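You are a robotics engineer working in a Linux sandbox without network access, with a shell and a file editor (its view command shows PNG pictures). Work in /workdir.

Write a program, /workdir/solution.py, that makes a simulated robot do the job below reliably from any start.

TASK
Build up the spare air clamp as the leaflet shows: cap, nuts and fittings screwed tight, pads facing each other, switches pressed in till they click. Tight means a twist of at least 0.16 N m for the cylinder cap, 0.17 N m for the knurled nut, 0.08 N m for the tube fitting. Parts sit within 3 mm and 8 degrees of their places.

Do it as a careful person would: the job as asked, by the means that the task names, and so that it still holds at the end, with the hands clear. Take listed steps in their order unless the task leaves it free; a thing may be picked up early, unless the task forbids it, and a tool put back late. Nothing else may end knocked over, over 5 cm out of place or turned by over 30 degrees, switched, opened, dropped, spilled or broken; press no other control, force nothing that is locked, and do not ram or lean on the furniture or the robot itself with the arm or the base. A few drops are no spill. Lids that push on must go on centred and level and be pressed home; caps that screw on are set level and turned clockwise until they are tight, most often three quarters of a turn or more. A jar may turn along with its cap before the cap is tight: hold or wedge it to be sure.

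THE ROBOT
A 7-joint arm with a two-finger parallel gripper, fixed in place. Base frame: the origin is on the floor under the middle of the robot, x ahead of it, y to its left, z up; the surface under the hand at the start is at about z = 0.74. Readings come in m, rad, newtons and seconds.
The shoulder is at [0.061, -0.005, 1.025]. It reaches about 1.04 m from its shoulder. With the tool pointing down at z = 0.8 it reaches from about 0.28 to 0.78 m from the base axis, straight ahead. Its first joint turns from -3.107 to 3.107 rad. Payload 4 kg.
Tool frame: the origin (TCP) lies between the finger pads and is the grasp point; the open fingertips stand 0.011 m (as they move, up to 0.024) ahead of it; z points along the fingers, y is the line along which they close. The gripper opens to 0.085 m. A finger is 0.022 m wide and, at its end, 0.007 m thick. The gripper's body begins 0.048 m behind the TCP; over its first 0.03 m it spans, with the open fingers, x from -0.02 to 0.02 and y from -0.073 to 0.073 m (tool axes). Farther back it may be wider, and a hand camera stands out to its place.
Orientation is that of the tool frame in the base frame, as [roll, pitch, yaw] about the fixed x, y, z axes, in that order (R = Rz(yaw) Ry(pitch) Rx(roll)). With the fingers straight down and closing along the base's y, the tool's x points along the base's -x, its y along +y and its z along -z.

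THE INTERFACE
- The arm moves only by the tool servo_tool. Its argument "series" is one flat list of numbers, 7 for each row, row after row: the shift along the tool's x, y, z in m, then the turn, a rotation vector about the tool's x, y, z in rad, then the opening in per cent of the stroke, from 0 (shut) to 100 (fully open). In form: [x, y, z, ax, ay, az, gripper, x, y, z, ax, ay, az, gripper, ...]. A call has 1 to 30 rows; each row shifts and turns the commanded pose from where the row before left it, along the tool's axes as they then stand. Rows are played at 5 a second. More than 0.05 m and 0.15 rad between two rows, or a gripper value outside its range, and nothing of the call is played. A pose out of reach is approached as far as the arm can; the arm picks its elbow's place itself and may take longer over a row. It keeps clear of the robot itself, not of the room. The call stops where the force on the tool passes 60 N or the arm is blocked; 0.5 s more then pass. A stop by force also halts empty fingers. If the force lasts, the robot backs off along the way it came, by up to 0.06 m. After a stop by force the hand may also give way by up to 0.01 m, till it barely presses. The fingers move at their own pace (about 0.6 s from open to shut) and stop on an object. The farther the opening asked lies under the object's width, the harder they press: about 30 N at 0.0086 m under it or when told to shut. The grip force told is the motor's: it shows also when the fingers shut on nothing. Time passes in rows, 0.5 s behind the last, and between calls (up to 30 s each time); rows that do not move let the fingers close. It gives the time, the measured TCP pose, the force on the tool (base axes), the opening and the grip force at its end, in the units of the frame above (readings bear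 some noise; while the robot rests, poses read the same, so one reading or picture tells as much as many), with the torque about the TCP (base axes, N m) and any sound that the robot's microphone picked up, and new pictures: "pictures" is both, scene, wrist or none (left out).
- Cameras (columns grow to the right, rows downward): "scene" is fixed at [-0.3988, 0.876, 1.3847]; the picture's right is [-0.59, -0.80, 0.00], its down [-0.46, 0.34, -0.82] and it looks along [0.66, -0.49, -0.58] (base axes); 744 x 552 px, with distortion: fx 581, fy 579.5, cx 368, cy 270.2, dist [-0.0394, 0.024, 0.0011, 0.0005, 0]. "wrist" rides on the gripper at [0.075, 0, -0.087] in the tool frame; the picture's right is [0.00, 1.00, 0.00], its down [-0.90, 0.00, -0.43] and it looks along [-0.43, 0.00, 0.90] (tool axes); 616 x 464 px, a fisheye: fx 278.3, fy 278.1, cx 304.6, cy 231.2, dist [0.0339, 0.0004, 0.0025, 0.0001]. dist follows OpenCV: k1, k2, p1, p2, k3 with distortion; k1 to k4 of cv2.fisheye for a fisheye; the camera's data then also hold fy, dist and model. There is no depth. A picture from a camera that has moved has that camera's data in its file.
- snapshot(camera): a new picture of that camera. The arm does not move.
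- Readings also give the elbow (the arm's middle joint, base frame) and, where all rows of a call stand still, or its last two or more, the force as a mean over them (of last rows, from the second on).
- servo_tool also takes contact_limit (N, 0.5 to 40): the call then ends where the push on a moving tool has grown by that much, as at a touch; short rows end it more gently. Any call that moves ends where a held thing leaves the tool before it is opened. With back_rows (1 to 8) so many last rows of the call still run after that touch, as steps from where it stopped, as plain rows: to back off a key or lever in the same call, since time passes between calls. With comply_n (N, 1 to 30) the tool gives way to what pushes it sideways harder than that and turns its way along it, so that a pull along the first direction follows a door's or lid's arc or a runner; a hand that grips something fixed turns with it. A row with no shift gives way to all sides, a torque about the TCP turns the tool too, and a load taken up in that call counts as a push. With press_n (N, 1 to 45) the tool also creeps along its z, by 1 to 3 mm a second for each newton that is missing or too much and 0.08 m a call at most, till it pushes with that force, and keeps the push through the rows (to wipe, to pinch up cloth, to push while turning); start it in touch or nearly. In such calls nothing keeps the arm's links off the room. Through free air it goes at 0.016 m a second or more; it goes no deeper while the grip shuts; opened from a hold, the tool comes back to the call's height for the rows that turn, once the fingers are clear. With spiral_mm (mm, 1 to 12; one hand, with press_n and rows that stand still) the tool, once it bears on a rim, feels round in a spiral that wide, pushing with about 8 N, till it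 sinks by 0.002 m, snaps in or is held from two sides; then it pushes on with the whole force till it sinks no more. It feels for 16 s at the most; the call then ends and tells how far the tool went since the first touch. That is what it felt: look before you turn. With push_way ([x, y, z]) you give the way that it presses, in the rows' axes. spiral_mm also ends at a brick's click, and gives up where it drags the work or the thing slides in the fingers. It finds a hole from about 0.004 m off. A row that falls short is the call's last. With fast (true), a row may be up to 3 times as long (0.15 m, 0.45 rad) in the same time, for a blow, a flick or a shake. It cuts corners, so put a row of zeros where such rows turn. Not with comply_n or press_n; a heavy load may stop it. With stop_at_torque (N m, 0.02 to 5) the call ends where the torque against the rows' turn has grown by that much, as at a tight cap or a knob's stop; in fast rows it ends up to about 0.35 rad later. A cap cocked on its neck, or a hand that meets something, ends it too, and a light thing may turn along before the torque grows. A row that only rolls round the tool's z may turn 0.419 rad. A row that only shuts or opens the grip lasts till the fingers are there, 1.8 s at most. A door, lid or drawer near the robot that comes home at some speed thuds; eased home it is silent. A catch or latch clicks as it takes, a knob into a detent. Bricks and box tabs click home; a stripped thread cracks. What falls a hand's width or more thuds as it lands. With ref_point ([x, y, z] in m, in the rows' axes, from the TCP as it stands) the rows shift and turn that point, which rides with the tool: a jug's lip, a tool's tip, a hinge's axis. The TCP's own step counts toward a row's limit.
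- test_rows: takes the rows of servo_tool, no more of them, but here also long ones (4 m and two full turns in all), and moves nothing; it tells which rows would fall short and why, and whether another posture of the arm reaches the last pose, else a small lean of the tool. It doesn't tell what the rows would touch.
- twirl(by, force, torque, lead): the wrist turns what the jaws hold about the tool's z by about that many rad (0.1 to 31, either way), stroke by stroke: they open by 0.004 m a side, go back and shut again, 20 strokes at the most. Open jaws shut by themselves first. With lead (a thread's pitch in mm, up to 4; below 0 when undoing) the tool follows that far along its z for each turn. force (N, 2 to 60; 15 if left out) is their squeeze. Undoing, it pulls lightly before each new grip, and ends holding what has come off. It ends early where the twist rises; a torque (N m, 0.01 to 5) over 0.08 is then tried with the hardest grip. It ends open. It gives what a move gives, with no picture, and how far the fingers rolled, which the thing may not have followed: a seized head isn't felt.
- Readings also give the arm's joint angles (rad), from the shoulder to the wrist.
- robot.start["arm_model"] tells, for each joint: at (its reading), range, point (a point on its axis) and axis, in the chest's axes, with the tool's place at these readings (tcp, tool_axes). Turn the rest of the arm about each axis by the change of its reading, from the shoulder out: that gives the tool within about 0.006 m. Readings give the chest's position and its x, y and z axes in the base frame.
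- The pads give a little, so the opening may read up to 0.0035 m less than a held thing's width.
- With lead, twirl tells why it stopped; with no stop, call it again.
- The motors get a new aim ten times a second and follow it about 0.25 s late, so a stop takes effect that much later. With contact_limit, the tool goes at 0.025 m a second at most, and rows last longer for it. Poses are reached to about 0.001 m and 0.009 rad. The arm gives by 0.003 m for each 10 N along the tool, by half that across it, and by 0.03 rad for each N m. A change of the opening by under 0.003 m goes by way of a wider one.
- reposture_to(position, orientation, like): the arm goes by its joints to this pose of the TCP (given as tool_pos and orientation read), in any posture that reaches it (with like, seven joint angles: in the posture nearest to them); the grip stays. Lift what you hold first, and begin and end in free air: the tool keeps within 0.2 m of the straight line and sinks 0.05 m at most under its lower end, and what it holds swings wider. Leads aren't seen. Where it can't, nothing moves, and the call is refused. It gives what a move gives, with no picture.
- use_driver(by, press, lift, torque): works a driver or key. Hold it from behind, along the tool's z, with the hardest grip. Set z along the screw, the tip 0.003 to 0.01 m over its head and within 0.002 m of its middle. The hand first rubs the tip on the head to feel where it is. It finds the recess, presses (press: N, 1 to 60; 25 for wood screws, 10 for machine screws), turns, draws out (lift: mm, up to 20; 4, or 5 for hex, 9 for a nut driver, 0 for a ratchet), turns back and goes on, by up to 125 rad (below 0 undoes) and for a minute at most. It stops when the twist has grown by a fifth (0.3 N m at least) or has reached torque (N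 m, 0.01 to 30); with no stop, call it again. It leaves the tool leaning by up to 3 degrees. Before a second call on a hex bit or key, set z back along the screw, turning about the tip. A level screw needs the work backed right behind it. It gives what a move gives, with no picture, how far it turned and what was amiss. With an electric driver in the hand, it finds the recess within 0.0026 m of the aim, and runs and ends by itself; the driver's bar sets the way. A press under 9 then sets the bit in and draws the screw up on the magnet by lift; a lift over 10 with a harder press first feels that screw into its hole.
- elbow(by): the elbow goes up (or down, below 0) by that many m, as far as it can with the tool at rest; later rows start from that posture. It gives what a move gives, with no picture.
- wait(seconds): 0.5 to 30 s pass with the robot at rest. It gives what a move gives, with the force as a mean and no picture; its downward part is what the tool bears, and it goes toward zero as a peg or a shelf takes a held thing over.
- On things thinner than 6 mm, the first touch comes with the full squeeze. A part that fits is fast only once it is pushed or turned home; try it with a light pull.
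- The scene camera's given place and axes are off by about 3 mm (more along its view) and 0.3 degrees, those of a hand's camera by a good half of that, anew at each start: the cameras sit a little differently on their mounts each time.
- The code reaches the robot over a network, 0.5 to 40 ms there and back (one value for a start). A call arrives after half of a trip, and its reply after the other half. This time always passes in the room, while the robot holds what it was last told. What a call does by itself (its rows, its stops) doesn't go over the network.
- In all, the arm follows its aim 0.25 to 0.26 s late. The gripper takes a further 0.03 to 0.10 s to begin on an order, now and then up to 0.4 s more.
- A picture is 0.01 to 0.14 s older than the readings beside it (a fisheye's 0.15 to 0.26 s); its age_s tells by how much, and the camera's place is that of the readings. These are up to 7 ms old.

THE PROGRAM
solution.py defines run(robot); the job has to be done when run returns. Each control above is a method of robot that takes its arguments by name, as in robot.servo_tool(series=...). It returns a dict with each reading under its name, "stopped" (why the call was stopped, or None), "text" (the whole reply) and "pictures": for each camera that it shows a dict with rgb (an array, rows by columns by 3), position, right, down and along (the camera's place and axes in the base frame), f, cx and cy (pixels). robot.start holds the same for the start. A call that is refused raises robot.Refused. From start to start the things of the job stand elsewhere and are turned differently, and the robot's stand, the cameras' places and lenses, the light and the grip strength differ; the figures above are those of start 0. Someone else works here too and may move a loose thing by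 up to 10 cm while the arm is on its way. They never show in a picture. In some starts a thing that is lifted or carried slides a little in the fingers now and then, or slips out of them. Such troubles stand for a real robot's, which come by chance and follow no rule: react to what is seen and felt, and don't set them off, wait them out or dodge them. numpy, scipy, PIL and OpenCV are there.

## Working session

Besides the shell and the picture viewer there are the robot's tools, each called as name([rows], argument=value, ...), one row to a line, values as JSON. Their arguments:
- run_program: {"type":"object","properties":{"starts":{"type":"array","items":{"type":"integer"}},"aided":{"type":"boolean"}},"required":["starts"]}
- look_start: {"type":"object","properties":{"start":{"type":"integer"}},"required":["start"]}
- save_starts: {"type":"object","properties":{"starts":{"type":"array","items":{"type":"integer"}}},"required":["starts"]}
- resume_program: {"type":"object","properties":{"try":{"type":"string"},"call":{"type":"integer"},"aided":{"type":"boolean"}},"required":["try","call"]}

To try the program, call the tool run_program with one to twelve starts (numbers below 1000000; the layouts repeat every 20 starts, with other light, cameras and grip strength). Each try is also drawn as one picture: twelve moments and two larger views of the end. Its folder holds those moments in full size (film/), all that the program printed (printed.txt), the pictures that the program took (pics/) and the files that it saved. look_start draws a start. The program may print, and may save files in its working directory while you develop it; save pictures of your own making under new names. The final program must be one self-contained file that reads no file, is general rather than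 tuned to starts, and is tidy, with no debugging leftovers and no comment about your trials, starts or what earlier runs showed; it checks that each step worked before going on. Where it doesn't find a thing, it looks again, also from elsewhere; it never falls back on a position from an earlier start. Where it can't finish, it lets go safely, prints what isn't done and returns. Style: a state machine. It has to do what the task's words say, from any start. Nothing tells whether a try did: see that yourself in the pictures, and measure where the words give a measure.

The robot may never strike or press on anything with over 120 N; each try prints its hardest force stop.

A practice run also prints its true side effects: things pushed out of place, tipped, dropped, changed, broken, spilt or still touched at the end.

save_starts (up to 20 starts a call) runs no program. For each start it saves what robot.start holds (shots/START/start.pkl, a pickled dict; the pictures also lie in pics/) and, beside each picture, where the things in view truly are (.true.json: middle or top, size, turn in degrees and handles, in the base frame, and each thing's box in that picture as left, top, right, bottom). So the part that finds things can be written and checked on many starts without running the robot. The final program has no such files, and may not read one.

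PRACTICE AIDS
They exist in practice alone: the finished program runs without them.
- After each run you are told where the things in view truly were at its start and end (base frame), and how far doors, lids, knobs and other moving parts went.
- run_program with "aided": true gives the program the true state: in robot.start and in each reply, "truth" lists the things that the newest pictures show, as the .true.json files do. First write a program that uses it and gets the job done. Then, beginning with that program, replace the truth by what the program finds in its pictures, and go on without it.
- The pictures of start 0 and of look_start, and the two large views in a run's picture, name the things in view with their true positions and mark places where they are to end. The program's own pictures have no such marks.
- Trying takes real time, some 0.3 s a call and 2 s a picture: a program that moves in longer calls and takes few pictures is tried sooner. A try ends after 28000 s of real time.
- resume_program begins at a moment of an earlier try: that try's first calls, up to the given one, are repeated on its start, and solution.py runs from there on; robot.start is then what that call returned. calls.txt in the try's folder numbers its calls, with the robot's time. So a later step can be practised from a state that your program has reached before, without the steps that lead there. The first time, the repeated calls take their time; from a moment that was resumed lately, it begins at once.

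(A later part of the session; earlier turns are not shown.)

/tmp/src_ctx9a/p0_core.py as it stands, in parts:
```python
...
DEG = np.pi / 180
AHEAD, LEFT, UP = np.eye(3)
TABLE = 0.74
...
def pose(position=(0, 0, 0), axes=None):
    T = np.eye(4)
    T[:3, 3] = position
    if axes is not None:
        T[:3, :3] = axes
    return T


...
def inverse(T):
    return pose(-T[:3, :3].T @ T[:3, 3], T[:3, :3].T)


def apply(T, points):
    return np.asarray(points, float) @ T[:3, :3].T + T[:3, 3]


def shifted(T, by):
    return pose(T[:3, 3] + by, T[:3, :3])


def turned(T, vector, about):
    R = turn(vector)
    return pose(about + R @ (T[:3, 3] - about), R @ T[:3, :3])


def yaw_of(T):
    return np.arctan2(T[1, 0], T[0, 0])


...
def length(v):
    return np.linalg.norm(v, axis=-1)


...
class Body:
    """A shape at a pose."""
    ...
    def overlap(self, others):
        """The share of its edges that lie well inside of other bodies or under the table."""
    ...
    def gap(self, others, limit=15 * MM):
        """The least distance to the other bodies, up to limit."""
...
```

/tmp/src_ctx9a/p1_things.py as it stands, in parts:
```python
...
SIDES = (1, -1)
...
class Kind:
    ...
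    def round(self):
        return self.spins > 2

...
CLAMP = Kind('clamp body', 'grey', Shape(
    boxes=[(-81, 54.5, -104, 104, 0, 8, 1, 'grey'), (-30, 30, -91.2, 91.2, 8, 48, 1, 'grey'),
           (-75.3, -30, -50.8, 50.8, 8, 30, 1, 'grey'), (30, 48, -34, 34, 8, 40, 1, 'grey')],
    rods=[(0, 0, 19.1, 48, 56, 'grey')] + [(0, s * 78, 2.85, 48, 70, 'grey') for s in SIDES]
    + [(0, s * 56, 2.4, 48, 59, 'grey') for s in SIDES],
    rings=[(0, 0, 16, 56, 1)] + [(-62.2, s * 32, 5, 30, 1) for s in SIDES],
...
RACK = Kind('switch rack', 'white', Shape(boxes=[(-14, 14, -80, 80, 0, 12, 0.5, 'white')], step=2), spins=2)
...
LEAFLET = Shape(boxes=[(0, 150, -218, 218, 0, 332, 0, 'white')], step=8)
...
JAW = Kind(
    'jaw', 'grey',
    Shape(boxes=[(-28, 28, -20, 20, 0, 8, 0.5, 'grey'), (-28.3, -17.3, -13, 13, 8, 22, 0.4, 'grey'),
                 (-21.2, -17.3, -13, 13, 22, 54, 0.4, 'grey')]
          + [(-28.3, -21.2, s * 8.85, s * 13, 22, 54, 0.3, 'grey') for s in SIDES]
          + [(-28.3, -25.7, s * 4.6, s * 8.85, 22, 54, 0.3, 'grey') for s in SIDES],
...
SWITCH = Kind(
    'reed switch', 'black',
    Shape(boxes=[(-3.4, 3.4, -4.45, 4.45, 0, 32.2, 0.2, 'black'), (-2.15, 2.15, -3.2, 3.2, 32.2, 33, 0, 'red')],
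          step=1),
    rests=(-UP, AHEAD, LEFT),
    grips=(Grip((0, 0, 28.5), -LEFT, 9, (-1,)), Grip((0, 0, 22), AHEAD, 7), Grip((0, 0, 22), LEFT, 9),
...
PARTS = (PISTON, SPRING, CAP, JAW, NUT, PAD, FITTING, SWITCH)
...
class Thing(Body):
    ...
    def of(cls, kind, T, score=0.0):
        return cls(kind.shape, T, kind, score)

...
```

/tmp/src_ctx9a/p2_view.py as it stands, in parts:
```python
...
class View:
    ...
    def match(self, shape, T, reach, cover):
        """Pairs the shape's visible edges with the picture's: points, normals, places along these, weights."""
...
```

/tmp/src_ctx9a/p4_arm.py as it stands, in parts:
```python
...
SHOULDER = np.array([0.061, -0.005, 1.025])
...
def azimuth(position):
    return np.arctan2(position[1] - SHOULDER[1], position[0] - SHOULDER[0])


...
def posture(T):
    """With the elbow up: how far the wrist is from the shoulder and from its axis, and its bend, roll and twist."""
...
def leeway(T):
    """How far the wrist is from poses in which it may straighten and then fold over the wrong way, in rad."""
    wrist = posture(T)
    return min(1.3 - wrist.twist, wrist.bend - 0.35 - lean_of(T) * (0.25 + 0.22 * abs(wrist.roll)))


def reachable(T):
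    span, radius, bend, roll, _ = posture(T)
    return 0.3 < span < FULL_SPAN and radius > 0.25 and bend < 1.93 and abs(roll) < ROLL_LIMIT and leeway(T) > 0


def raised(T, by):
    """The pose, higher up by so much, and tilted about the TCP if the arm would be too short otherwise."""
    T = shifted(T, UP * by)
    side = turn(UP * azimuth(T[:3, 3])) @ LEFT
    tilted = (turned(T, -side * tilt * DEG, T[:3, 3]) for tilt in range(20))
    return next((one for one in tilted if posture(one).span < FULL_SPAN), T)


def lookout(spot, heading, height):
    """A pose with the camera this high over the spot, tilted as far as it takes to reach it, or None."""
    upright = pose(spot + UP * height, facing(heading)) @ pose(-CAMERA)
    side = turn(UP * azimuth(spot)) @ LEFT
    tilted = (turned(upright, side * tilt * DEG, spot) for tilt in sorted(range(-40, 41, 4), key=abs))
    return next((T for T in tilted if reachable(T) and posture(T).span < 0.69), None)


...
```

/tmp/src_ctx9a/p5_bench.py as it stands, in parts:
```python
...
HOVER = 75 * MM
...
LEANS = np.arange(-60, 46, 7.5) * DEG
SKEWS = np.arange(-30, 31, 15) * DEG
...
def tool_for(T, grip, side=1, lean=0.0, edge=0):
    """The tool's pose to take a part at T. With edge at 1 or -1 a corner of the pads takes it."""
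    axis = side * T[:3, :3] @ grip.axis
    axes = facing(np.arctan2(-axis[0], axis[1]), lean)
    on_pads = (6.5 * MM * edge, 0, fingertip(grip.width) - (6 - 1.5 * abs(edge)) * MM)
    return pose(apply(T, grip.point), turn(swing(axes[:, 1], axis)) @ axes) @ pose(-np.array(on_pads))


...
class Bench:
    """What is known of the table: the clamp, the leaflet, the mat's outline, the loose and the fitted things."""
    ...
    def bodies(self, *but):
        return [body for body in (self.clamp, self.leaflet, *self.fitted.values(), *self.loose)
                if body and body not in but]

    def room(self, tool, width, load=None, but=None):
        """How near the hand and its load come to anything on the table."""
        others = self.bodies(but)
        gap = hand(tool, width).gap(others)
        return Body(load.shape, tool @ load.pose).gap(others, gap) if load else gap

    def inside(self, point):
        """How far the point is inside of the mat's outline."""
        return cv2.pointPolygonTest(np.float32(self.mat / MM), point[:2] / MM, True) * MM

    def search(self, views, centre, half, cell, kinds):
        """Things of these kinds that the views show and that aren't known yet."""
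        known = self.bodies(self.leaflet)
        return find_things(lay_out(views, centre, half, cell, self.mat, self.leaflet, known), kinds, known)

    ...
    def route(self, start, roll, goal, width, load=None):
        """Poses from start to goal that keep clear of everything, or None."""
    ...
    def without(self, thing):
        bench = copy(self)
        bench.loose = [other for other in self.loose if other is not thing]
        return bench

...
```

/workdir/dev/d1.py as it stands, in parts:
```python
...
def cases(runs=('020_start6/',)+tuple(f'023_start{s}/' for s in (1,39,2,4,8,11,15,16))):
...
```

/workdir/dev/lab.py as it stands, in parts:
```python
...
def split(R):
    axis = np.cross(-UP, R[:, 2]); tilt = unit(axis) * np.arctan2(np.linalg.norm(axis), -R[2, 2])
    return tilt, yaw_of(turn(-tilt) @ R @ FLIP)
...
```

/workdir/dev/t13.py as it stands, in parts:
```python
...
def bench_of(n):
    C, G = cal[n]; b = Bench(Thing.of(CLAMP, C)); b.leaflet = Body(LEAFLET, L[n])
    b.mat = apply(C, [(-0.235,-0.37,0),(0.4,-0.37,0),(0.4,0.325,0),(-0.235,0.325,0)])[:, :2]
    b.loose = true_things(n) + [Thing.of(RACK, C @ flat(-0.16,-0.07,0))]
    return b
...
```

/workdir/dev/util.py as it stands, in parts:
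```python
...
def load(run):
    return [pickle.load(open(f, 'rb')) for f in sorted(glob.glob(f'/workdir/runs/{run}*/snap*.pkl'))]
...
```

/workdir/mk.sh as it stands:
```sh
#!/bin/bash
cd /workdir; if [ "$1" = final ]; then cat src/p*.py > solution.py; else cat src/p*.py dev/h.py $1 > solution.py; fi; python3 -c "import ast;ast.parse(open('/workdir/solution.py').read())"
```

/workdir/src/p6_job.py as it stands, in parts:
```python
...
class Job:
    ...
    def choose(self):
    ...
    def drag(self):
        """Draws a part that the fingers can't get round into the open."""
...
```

```bash
cd /workdir && cat dev/env.py | head -30; cat > dev/t20.py <<'E'
import sys, pickle, glob, time
import numpy as np
for f in sorted(glob.glob('/workdir/src/p*.py')): exec(compile(open(f).read(), f, 'exec'))
np.set_printoptions(precision=3, suppress=True, linewidth=200)
KN = {k.name: k for k in (*PARTS, RACK, CLAMP)}
def bench_from(path):
    d = pickle.load(open(path, 'rb')); b = Bench(Thing.of(CLAMP, d['clamp'])); b.leaflet = Body(LEAFLET, d['leaflet']); b.mat = d['mat']
    b.loose = [Thing.of(KN[n], T) for n, T in d['loose']]; cnt = Counter()
    for n, T in d['fitted']: b.fitted[KN[n], cnt[n]] = Thing.of(KN[n], T); cnt[n] += 1
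    return b, d
E
python3 - <<'E'
exec(open('/workdir/dev/t20.py').read())
b, d = bench_from('runs/030_start67/snap033.pkl')
print([(t.kind.name, t.middle) for t in b.loose]); print('leaflet', b.leaflet.pose[:3,3], yaw_of(b.leaflet.pose)/DEG); print(b.mat)
jaw = [t for t in b.loose if t.kind is JAW][0]
print(jaw.pose, yaw_of(jaw.pose)/DEG, 'gap to leaflet', jaw.gap([b.leaflet], 0.3), apply(inverse(b.leaflet.pose), jaw.middle), 'inside', b.inside(jaw.middle))
print('azimuth', azimuth(jaw.middle)/DEG, length((jaw.middle - SHOULDER)[:2]))
for gi, grip in enumerate(JAW.grips):
  for side in SIDES:
    for skew in SKEWS:
      T = turned(jaw.pose, UP*skew, apply(jaw.pose, grip.point))
      if abs(T[2,:3] @ grip.axis) > 0.6: continue
      out = []
      for lean in LEANS:
        low = tool_for(T, grip, side, lean, 0); p = posture(low)
        r = reachable(low) and reachable(shifted(low, UP*0.03))
        if p.span < 0.74: out.append(f"l{lean/DEG:.0f}:s{p.span*1000:.0f},roll{p.roll:.1f},lee{leeway(low):.2f},room{b.room(low, grip.width+0.008, but=jaw)*1000:.0f}{'*' if r else ''}")
      if out: print(gi, side, round(skew/DEG), ' '.join(out))
E
```

```text
import glob, json, pickle, time, sys
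exec('\n'.join(open(f).read() for f in sorted(glob.glob('/workdir/src/p*.py'))))
sys.path.insert(0, '/workdir/dev')
from util import load, tile, virt
np.set_printoptions(precision=2, suppress=True, linewidth=200)
NAMES = {'brass piston': PISTON, 'piston spring': SPRING, 'cylinder cap': CAP, 'clamp jaw': JAW, 'knurled nut': NUT, 'grip pad': PAD, 'tube fitting': FITTING, 'reed switch': SWITCH}
def start(n): return pickle.load(open(f'/workdir/shots/{n}/start.pkl', 'rb'))
def truth(n):
    out = []
    for c in ('scene', 'wrist'):
        for t in json.load(open(f'/workdir/shots/{n}/pics/000_{c}.true.json'))['things']:
            if not any(t['name'] == o['name'] and t.get('centre') == o.get('centre') for o in out): out.append(t)
    return out
def overlay(view, bodies, centre=None, half=None, n=500, scale=1):
    im = np.clip(view.rgb[..., ::-1], 0, 255).astype(np.uint8).copy()
    if centre is None:
        im = cv2.resize(im, None, fx=scale, fy=scale, interpolation=cv2.INTER_CUBIC)
        pr = lambda P: (view.project(P) + 0.5) * scale - 0.5
    else:
        c = np.array(centre, float); z = unit(c - view.eye); x = view.place[:3, 0]; x = unit(x - z * (x @ z)); y = np.cross(z, x); D = length(c - view.eye)
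        u, v = np.meshgrid(np.linspace(-half, half, n), np.linspace(-half, half, n))
        uv = view.project(c + u[..., None] * x + v[..., None] * y).astype(np.float32)
        im = cv2.remap(im, uv[..., 0], uv[..., 1], cv2.INTER_CUBIC)
        def pr(P):
            d = P - view.eye; return (np.stack([d @ x, d @ y], -1) * (D / (d @ z))[:, None] / half + 1) * (n - 1) / 2
    for b in bodies:
        pts, _, tr = b.shape.outline(apply(inverse(b.pose), view.eye))
        for p in pr(apply(b.pose, pts[tr > 0])):
            if np.abs(p).max() < 5000: cv2.circle(im, (int(round(p[0])), int(round(p[1]))), 0, (255, 0, 255), -1)
    return im
[('switch rack', array([0.37 , 0.217, 0.746])), ('knurled nut', array([0.414, 0.14 , 0.747])), ('knurled nut', array([0.58 , 0.015, 0.747])), ('grip pad', array([0.45 , 0.   , 0.759])), ('tube fitting', array([ 0.519, -0.013,  0.755])), ('tube fitting', array([0.584, 0.155, 0.748])), ('reed switch', array([0.37 , 0.197, 0.759])), ('reed switch', array([0.37 , 0.158, 0.759])), ('grip pad', array([0.621, 0.418, 0.759])), ('jaw', array([0.779, 0.48 , 0.767]))]
leaflet [0.686 0.232 0.74 ] -6.986893464456775
[[ 0.753 -0.083]
 [ 0.78   0.558]
 [ 0.78   0.582]
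 [ 0.768  0.606]
 [ 0.765  0.609]
 [ 0.717  0.615]
 [ 0.303  0.615]
 [ 0.297  0.612]
 [ 0.294 -0.066]
 [ 0.294 -0.081]
 [ 0.294 -0.083]]
[[-0.878 -0.478  0.     0.779]
 [ 0.478 -0.878  0.     0.48 ]
 [ 0.     0.     1.     0.74 ]
 [ 0.     0.     0.     1.   ]] 151.43438650358993 gap to leaflet 0.010666285121442659 [0.034 0.258 0.058] inside -0.0024318949016378676
azimuth 34.02582100704538 0.8663972625171461
0 1 15 l45:s737,roll1.9,lee0.24,room0
0 1 30 l38:s714,roll2.2,lee0.01,room0* l45:s690,roll1.9,lee-0.20,room0
0 -1 15 l-60:s716,roll-1.7,lee-0.03,room0 l-52:s724,roll-1.5,lee0.11,room0* l-45:s737,roll-1.3,lee0.35,room0
0 -1 30 l-60:s657,roll-2.0,lee-0.43,room0 l-52:s670,roll-1.7,lee-0.30,room0 l-45:s690,roll-1.3,lee-0.10,room0 l-38:s714,roll-1.0,lee0.18,room0*
1 1 -30 l30:s714,roll3.1,lee-0.04,room0 l38:s678,roll3.1,lee-0.49,room0 l45:s646,roll3.0,lee-0.89,room0
1 1 -15 l30:s720,roll-2.8,lee0.07,room0 l38:s685,roll-2.6,lee-0.34,room0 l45:s655,roll-2.1,lee-0.60,room0
1 1 0 l30:s739,roll-2.5,lee0.39,room0 l38:s709,roll-2.2,lee-0.05,room0 l45:s683,roll-1.9,lee-0.26,room0
1 1 15 l45:s728,roll-1.8,lee0.14,room0*
1 -1 -30 l-60:s599,roll-3.1,lee-1.76,room0 l-52:s619,roll-2.9,lee-1.58,room0 l-45:s646,roll-0.1,lee-0.40,room0 l-38:s678,roll-0.1,lee-0.06,room0 l-30:s714,roll-0.0,lee0.32,room0*
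1 -1 -15 l-60:s611,roll2.5,lee-1.00,room0 l-52:s629,roll1.9,lee-0.70,room0 l-45:s655,roll1.0,lee-0.40,room0 l-38:s685,roll0.6,lee-0.05,room0 l-30:s720,roll0.4,lee0.34,room0*
1 -1 0 l-60:s648,roll2.1,lee-0.49,room0 l-52:s663,roll1.7,lee-0.36,room0 l-45:s683,roll1.3,lee-0.15,room0 l-38:s709,roll0.9,lee0.14,room0* l-30:s739,roll0.7,lee0.60,room0
1 -1 15 l-60:s705,roll1.8,lee-0.11,room0 l-52:s714,roll1.6,lee0.03,room0* l-45:s728,roll1.3,lee0.23,room0*
2 1 15 l-60:s717,roll-1.7,lee-0.04,room0 l-52:s725,roll-1.5,lee0.10,room0* l-45:s737,roll-1.3,lee0.34,room0
2 1 30 l-60:s658,roll-2.0,lee-0.43,room0 l-52:s671,roll-1.7,lee-0.31,room0 l-45:s690,roll-1.3,lee-0.11,room0 l-38:s714,roll-1.0,lee0.17,room0*
2 -1 15 l45:s737,roll1.9,lee0.24,room0
2 -1 30 l38:s714,roll2.2,lee-0.00,room0 l45:s690,roll1.8,lee-0.20,room0
3 1 15 l-60:s719,roll-1.8,lee-0.04,room0 l-52:s725,roll-1.6,lee0.09,room0* l-45:s735,roll-1.3,lee0.30,room0
3 1 30 l-60:s660,roll-2.1,lee-0.43,room0 l-52:s671,roll-1.8,lee-0.32,room0 l-45:s688,roll-1.4,lee-0.14,room0 l-38:s711,roll-1.0,lee0.12,room0* l-30:s738,roll-0.8,lee0.54,room0
3 -1 15 l45:s735,roll1.8,lee0.21,room0
3 -1 30 l30:s738,roll2.4,lee0.35,room0 l38:s711,roll2.1,lee-0.03,room0 l45:s688,roll1.8,lee-0.21,room0
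```

```bash
cd /workdir && python3 - <<'E'
import pickle, numpy as np
from PIL import Image
ims=[pickle.load(open(f'runs/030_start67/snap{i:03d}.pkl','rb'))['rgb'] for i in (16,17,18,19,20,21)]
Image.fromarray(np.vstack([np.hstack(ims[:3]),np.hstack(ims[3:])])).save('v/s67.png')
E
grep -n "snap\|^[A-Z]" runs/030_start67/printed.txt | sed -n '50,66p' | cut -c1-100
```

```text
150:    snap 17
152:CHOOSE jaw t244
153:APPROACH jaw t244
155:    snap 18
157:CHOOSE jaw t252
158:EXAMINE jaw t252
160:    snap 19
162:    snap 20
164:    snap 21
166:    snap 22
168:CHOOSE jaw t280
169:DRAG jaw t280
171:RECOVER jaw t280
174:SURVEY jaw t314
176:    snap 23
178:    snap 24
180:    snap 25
```

View /workdir/v/s67.png

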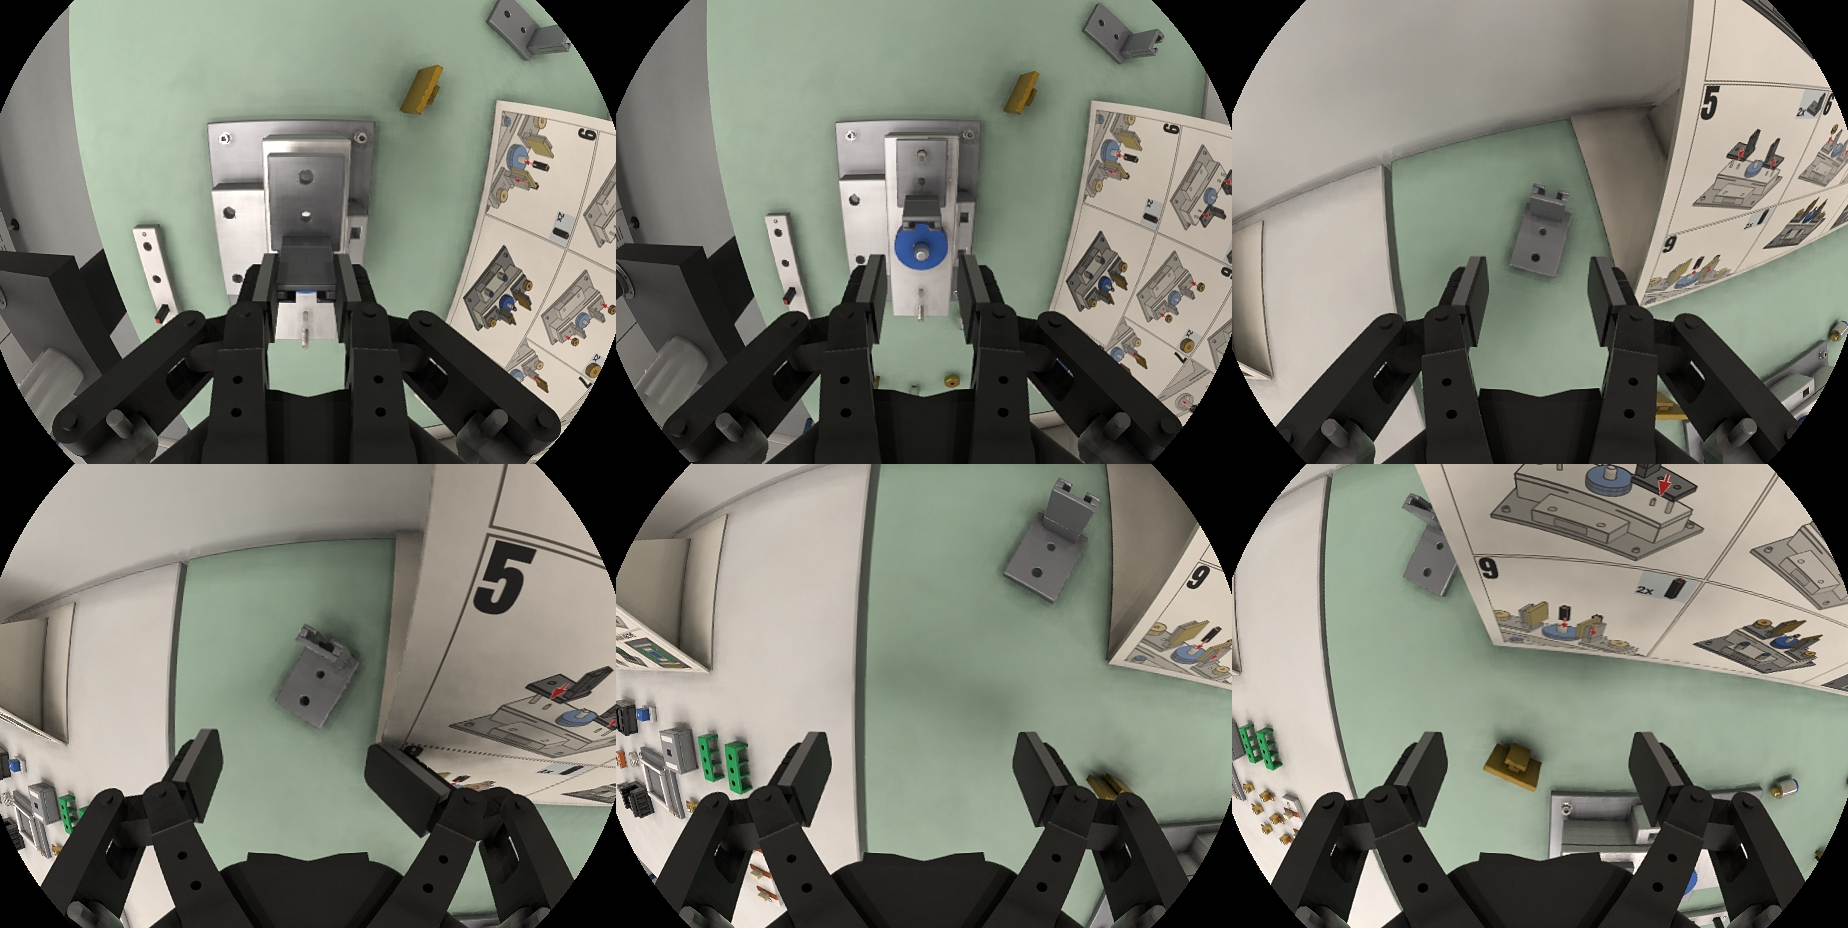

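```bash
cd /workdir && grep -H "SEEN" runs/0{27,28,30}_*/printed.txt | python3 -c "
import sys,re,numpy as np
for l in sys.stdin:
    m=re.search(r'moved\[(.*?)\]',l)
    if not m: print(l.strip()); continue
    v=np.array(m.group(1).split(),float)
    if np.linalg.norm(v)>6: print(l.strip()[5:], round(np.linalg.norm(v)))
"; sed -n 1,25p dev/t7.py; for i in 14 15 16 17 18 19; do echo "-- t$i"; head -5 dev/t$i.py | cut -c1-200; done; grep -n "def find_leaflet" -A42 src/p3_find.py; grep -n "def mat_outline" -A22 src/p3_find.py
```

```text
027_start45/printed.txt:  SEEN jaw moved[ 0.5 10.5  0. ] score 0.73 11
027_start47/printed.txt:  SEEN jaw moved[5.7 4.8 0. ] score 0.55 7
027_start51/printed.txt:  SEEN grip pad moved[5.6 3.6 0. ] score 0.87 7
028_start60/printed.txt:  SEEN grip pad moved[ 2.6 -6.8  0. ] score 0.80 7
030_start67/printed.txt:  SEEN jaw moved[ 56.  -19.9   0. ] score 0.62 59
__name__ = 'x'
exec(open('/workdir/dev/t5.py').read())
def compare(found, T):
    out = []; rest = list(found)
    for th in T:
        c = [f for f in rest if f.kind is th.kind and length(f.middle - th.middle) < 0.012]
        if not c: out.append(f'MISS {th.kind.name}'); continue
        f = c[0]; rest.remove(f); e = length(f.middle - th.middle) * 1000
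        a = wrap((yaw_of(f.pose) - yaw_of(th.pose)) * th.kind.spins) / th.kind.spins / DEG if th.upright and not th.kind.round else 0
        if f.down @ th.down < 0.99: out.append(f'REST {th.kind.name}')
        elif e > 1.6 or abs(a) > 4: out.append(f'{th.kind.name} {e:.1f}mm {a:.0f}deg')
    return out + [f'FALSE {f.kind.name} {f.middle.round(2)} {f.score:.2f}' for f in rest]
if 'only' not in globals():
  DEBUG = len(sys.argv) > 2
  for n in eval(sys.argv[1]):
    C, G = cal[n]; clamp = Thing.of(CLAMP, C); vs = [view_of(d, G) for d in snaps(n)][:5]; t = time.time()
    lf = Body(LEAFLET, L[n]); mat = mat_outline([Plan(v, C[:2, 3], 0.46, 3 * MM) for v in vs], clamp, 0.37)
    plans = lay_out(vs, C[:2, 3], 0.46, 2 * MM, mat, lf, [clamp])
    found = find_things(plans, [RACK] + [k for k in PARTS for _ in k.seats], [clamp])
    rack = [f for f in found if f.kind is RACK]; found = [f for f in found if f.kind is not RACK]
    print(n, [(apply(inverse(C), r.middle) * 1000).round() for r in rack], compare(found, true_things(n)), round(time.time() - t, 1), {k.name[-6:]: round(min([f.score for f in found if f.kind is k] + [9]), 2) for k in PARTS})
-- t14
exec(open('/workdir/dev/a1.py').read())
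# spring seat check: positives and negatives; in-hand fits with slide hypothesis
for f,d in runsnaps('020'):
    if d['state']=='CHECK' and d['todo'][0][0] in ('piston','spring'):
        b=bench_from(d); v=vw(d)
-- t15
exec(open('/workdir/dev/a1.py').read())
def fits(view, tool, load, pivot, cover):
    def fit(start, spread):
        def model(q):
            return tool @ shifted(turned(start, LEFT * q[2], pivot), (q[0], 0, q[1])), pose()
-- t16
exec(open('/workdir/dev/a1.py').read())
# seat check on full and on empty seats: edge score / colour likeness
import collections
R=collections.defaultdict(list)
keys=[(k,i) for k in PARTS for i in range(len(k.seats))]
-- t17
exec(open('/workdir/dev/a1.py').read())
ims=[]
S=runsnaps('021_start2/')
for i in (30,31,32):
    f,d=S[i]; v=vw(d)
-- t18
exec(open('/workdir/dev/a1.py').read())
def count(v,t,cover):
    m=v.match(t.shape,t.pose,1.2,cover); return m[4].sum()*(t.score-0.4)
for run in sys.argv[1:]:
  for f,d in runsnaps(run):
-- t19
sys_argv=None
exec(open('/workdir/dev/p1.py').read())
for i in (12,88,14):
    c,views,b,kind=setup(i); thing=th(L(f'/workdir/dev/fit{i}.pkl'))
    b.loose=[x for x in b.loose if x.kind is RACK or (length(x.middle-thing.middle)>0.02 and x.overlap([b.clamp])<0.05)]+[thing]
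192:def find_leaflet(plans, clamp):
193-    """The leaflet, from the straight line at which the mat ends behind the clamp, or None."""
194-    mat = np.any([plan.mat for plan in plans], 0).astype(np.float32)
195-    ahead, aside = np.meshgrid(np.arange(60, 320, 2) * MM, np.arange(-440, 440, 4) * MM)
196-    best, leaflet = 0.5, None
197-    for yaw in np.arange(-12, 13) * DEG:
198-        frame = clamp.pose @ flat(0, 0, 0, yaw)
199-        cells = plans[0].cells(apply(frame, np.dstack([ahead, aside, 0 * ahead]))).astype(np.float32)
200-        strip = cv2.blur(cv2.remap(mat, cells, None, cv2.INTER_LINEAR), (3, 1))
201-        ends = cv2.blur(np.roll(strip, 2, 1) - np.roll(strip, -2, 1), (1, 105)) - ahead
202-        _, score, _, (column, row) = cv2.minMaxLoc(ends[:, :-4])
203-        if score > best:
204-            foot = pose((ahead[row, column] - 2 * MM, aside[row, column], 0), turn(LEFT * LEAFLET_LEAN))
205-            best, leaflet = score, Body(LEAFLET, frame @ foot)
206-    return leaflet
207-
208-
209-def guesses_at(plans, kind, spot, floor, rests):
210-    """For each of these ways to rest, the most likely poses of the kind near the spot."""
211-    ground = np.array([(*spot, TABLE)])
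212-    plans = sorted(plans, key=lambda plan: length(plan.view.eye[:2] - spot) - plan.view.shows(ground)[0])[:2]
213-    guesses = []
214-    for down in rests:
215-        arc = 2 * np.pi / (kind.spins if abs(down[2]) > 0.99 else 1)
216-        tries = [slide(plans, Thing.of(kind, shifted(kind.resting(down, *spot, yaw), UP * floor)), 24 * MM)
217-                 for yaw in np.arange(0, arc, min(20 * DEG, 10 * MM / kind.shape.radius))]
218-        scores = np.array([guess.score for guess in tries])
219-        tops = (scores >= np.roll(scores, 1)) & (scores >= np.roll(scores, -1)) & (scores > 0.7 * scores.max())
220-        guesses += [slide(plans, tries[i], 0.7 * kind.shape.radius) for i in np.flatnonzero(tops & (scores > 0))]
221-    return guesses
222-
223-
224-def likeness(plans, thing):
225-    """The share of its outline that has the right colours, and the area of that in square mm."""
226-    evidence, most = backing(plans, thing)
227-    return evidence / max(most, 0.3 * (thing.shape.radius / MM) ** 2), evidence
228-
229-
230-def right_way_round(view, pad, cover):
231-    """The pad as it is or turned front to back, whichever accounts for more of its colour in the view."""
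232-    other = settle([view], Thing.of(PAD, pad.pose @ flat(7 * MM, 0, 0, np.pi)), cover, (2.5, 2, 1.5, 1.2))
233-    plans = [Plan(view, pad.middle, 0.1, 1 * MM)]
234-    return max(pad, other, key=lambda one: backing(plans, one)[0])
299:def mat_outline(plans, clamp, wide):
300-    """The corners of the green mat that the things stand on, as far as it lies within wide of the clamp's sides."""
301-    mat = cv2.morphologyEx(np.any([plan.mat for plan in plans], 0).astype(np.uint8), cv2.MORPH_OPEN, np.ones((5, 5)))
302-    contours, _ = cv2.findContours(mat, cv2.RETR_EXTERNAL, cv2.CHAIN_APPROX_SIMPLE)
303-    outline = plans[0].place(cv2.convexHull(max(contours, key=cv2.contourArea))[:, 0])
304-    band = apply(clamp.pose, [(-1, -wide, 0), (1, -wide, 0), (1, wide, 0), (-1, wide, 0)])[:, :2]
305-    return cv2.intersectConvexConvex(np.float32(outline / MM), np.float32(band / MM))[1][:, 0] * MM
306-
307-
308-# ---------------------------------------------------------------- finding what has fallen
309-
310-def sightings(plans, kind):
311-    """Points in space at which the plans agree on a new patch of the kind's colours, the likeliest first."""
312-    size = next(size for colour, size, *_ in SEEDS if colour == kind.colour) * MM
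313-    first, heights = plans[0], np.arange(4, 112, 6) * MM
314-    votes = np.zeros((len(heights), *first.known.shape), np.float32)
315-    for plan in plans:
316-        evidence = np.max([plan.maps[colour] for colour in kind.shape.colours], 0)
317-        evidence = np.minimum(evidence, plan.change + 1) if plan.view.before else evidence
318-        heat = cv2.GaussianBlur(np.maximum(evidence, -0.2), (0, 0), 0.7 * size / plan.cell)
319-        for layer, height in zip(votes, heights):
320-            corner, step = plan.cells(first.ground[(0, 1), (0, 1)] + UP * height)
321-            zoom = np.column_stack([np.diag(step - corner), corner])
```

```bash
cd /workdir && python3 - <<'E'
import glob,re,numpy as np,ast
for f in sorted(glob.glob('runs/027_*/printed.txt')+glob.glob('runs/028_*/printed.txt')+glob.glob('runs/030_*/printed.txt')):
    L=open(f).read().split('\n'); prev=None
    for i,l in enumerate(L):
        if l.startswith('  FOUND'):
            cur=ast.literal_eval(l[l.index('['):])
            if prev:
                why=[x for x in L[max(0,i-40):i] if re.match(r'[a-z_]+: |The |A ',x)]
                new=[(n,p) for n,p,s in cur if not any(n==m and np.linalg.norm(np.subtract(p,q))<4 for m,q,_ in prev)]
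                for n,p in new:
                    old=[(round(np.linalg.norm(np.subtract(p,q)[:2])),q) for m,q,_ in prev if m==n and not any(m==k and np.linalg.norm(np.subtract(r,q))<4 for k,r,_ in cur)]
                    print(f[5:16],why[-1:] ,n,p,sorted(old)[:2])
            prev=cur
E
```

```text
027_start41 ['pick: the arm did not get there as planned'] cylinder cap [-35.0, 226.0, 7.0] [(59, [-62.0, 278.0, 7.0])]
027_start45 ['pick: the fingers missed the spring'] spring [-169.0, 203.0, 7.0] [(79, [-184.0, 125.0, 7.0])]
027_start45 ['align: the cylinder cap has left the fingers'] cylinder cap [-94.0, 75.0, 7.0] [(164, [-118.0, 237.0, 7.0])]
027_start46 ['pick: the fingers missed the tube fitting'] tube fitting [-179.0, -292.0, 8.0] [(176, [-73.0, -152.0, 8.0])]
027_start51 ['pick: the fingers missed the jaw'] jaw [-70.0, 288.0, 27.0] [(70, [-1.0, 274.0, 27.0])]
028_start56 ['pick: the jaw has left the fingers'] jaw [-60.0, 182.0, 27.0] [(59, [-24.0, 229.0, 27.0])]
028_start56 ['A jaw is missing; looking again.'] switch rack [-160.0, -70.0, 6.0] [(6, [-166.0, -70.0, 6.0])]
028_start56 ['A jaw is missing; looking again.'] jaw [1.0, 154.0, 27.0] [(67, [-60.0, 182.0, 27.0])]
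030_start64 ['pick: the fingers missed the jaw'] jaw [100.0, 209.0, 27.0] [(64, [96.0, 145.0, 27.0])]
030_start65 ['pick: the jaw has left the fingers'] jaw [-8.0, 140.0, 27.0] [(36, [-9.0, 176.0, 27.0])]
030_start66 ['A tube fitting is missing; looking again.'] tube fitting [-74.0, -152.0, 8.0] []
030_start67 ['drag: the jaw is out of reach'] jaw [249.0, 193.0, 27.0] [(59, [193.0, 212.0, 27.0]), (237, [118.0, -5.0, 27.0])]
030_start69 ['pick: the fingers missed the knurled nut'] knurled nut [-33.0, -296.0, 7.0] [(61, [25.0, -276.0, 7.0])]
030_start73 ['pick: the fingers missed the jaw'] jaw [-191.0, 191.0, 27.0] [(56, [-187.0, 247.0, 27.0]), (57, [-161.0, 142.0, 27.0])]
030_start73 ['pick: the knurled nut has left the fingers'] knurled nut [91.0, -227.0, 7.0] [(93, [88.0, -134.0, 7.0])]
030_start74 ['pick: the fingers missed the knurled nut'] knurled nut [-120.0, -214.0, 7.0] [(75, [-103.0, -141.0, 7.0]), (79, [-56.0, -167.0, 7.0])]
```

```bash
cd /workdir && cat dev/t5.py | head -30; cat > dev/t21.py <<'E'
# Monte Carlo: one part moved by 50-100 mm; is there a plan?
import sys
ARGS = sys.argv[1:]; sys.argv = sys.argv[:1]
exec(open('/workdir/dev/t13.py').read())
rng = np.random.default_rng(int(ARGS[1])); cases = []; total = 0
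for n in eval(ARGS[0]):
    b = bench_of(n); t0 = time.time(); C = b.clamp.pose
    for kind in PARTS:
        seat = b.seat(kind, 0)
        mine = [x for x in b.loose if x.kind is kind]
        for thing in mine if kind is not SWITCH else []:
            for k in range(6):
                a = rng.uniform(0, 2*np.pi); d = rng.uniform(0.05, 0.1)
                m = Thing.of(kind, shifted(thing.pose, (d*np.cos(a), d*np.sin(a), 0)))
                bb = b.without(thing)
                if m.gap(bb.bodies()) < 0.008 or m.overlap(bb.bodies()) > 0 or bb.inside(m.middle) < m.shape.radius + 0.005 or not m.upright: continue
                bb.loose = bb.loose + [m]; total += 1; t = time.time()
                g = bb.choose([m], seat); res = None
                if g is None: res = 'DRAG' if bb.drag(m) else 'NONE'
                else:
                    T = lookout(b.clamp.middle * (1,1,0) + UP*TABLE, yaw_of(C) + np.pi, 0.22)
                    if bb.route(T, posture(T)[3], raised(g.tool, HOVER), g.opening) is None: res = 'NOROUTE'
                if res:
                    print(n, kind.name, res, (apply(inverse(C), m.middle)*1000).round(), f'd{d*1000:.0f} r{length((m.middle-SHOULDER)[:2]):.3f} leaf{m.gap([b.leaflet],0.2)*1000:.0f} clamp{m.gap([b.clamp],0.2)*1000:.0f} {time.time()-t:.0f}s', flush=True)
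                    cases.append((n, res, kind.name, m.pose, [(x.kind.name, x.pose) for x in bb.loose if x is not m], [(k_[0].name, k_[1], x.pose) for k_, x in b.fitted.items()]))
        for i, thing in enumerate(mine):
            b.loose.remove(thing); b.fitted[kind, i] = Thing.of(kind, b.seat(kind, i).pose)
    print('layout', n, total, len(cases), round(time.time()-t0), flush=True)
    pickle.dump(cases, open(f'/workdir/dev/mc{ARGS[1]}.pkl', 'wb'))
E
(timeout 560 python3 dev/t21.py "range(0,10)" 1 > /tmp/mc1.txt 2>&1 &) ; timeout 560 python3 dev/t21.py "range(10,20)" 2 > /tmp/mc2.txt 2>&1; sleep 5; cat /tmp/mc1.txt /tmp/mc2.txt
```

```text
exec(open('/workdir/dev/env.py').read())
cal = pickle.load(open('/workdir/dev/calib.pkl', 'rb')); L = pickle.load(open('/workdir/dev/leaflets.pkl', 'rb'))
def true_things(n):
    out = []
    for t in truth(n):
        if t['name'] not in NAMES: continue
        k = NAMES[t['name']]; yaw = t['yaw'] * DEG + (np.pi if k is PAD else 0) + (np.pi / 2 if k is SWITCH else 0)
        down = AHEAD if t['tilt'] > 45 else -UP
        if t['tilt'] > 45: yaw += np.pi / 2 * (-1 if n in (6, 17) else 1)
        T = k.resting(down, *t['centre'][:2], yaw)
        out.append(Thing.of(k, shifted(T, UP * RACK_FLOOR * (k is SWITCH))))
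    return out
if __name__ == '__main__':
  ims = []
  for n in (0, 3, 6, 12, 13, 15, 17):
    C, G = cal[n]; vs = [view_of(d, G) for d in snaps(n)]
    for th in true_things(n):
        v = max(vs[:3], key=lambda v: v.shows(th.middle[None])[0] - length(v.eye - th.middle))
        ims.append(overlay(v, [], th.middle, 0.035, 130))
  tile(ims, 13, 'a')
layout 0 31 0 24
layout 1 68 0 43
layout 2 111 0 19
layout 3 147 0 34
layout 4 179 0 18
layout 5 217 0 22
6 cylinder cap NONE [318. 262.   7.] d87 r0.880 leaf27 clamp200 6s
6 cylinder cap NOROUTE [322. 276.   7.] d90 r0.888 leaf42 clamp200 4s
layout 6 253 2 31
layout 10 27 0 15
layout 11 61 0 15
layout 12 95 0 29
layout 13 116 0 12
layout 14 147 0 20
layout 15 179 0 36
layout 16 213 0 22
layout 17 239 0 13
layout 18 279 0 21
layout 19 312 0 17
```

```bash
cd /workdir; pgrep -af t21; cat /tmp/mc1.txt | tail -12; tail -2 /tmp/mc2.txt
```

```text
layout 0 31 0 24
layout 1 68 0 43
layout 2 111 0 19
layout 3 147 0 34
layout 4 179 0 18
layout 5 217 0 22
6 cylinder cap NONE [318. 262.   7.] d87 r0.880 leaf27 clamp200 6s
6 cylinder cap NOROUTE [322. 276.   7.] d90 r0.888 leaf42 clamp200 4s
layout 6 253 2 31
layout 7 292 2 23
layout 8 324 2 26
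layout 9 357 2 28
layout 18 279 0 21
layout 19 312 0 17
```

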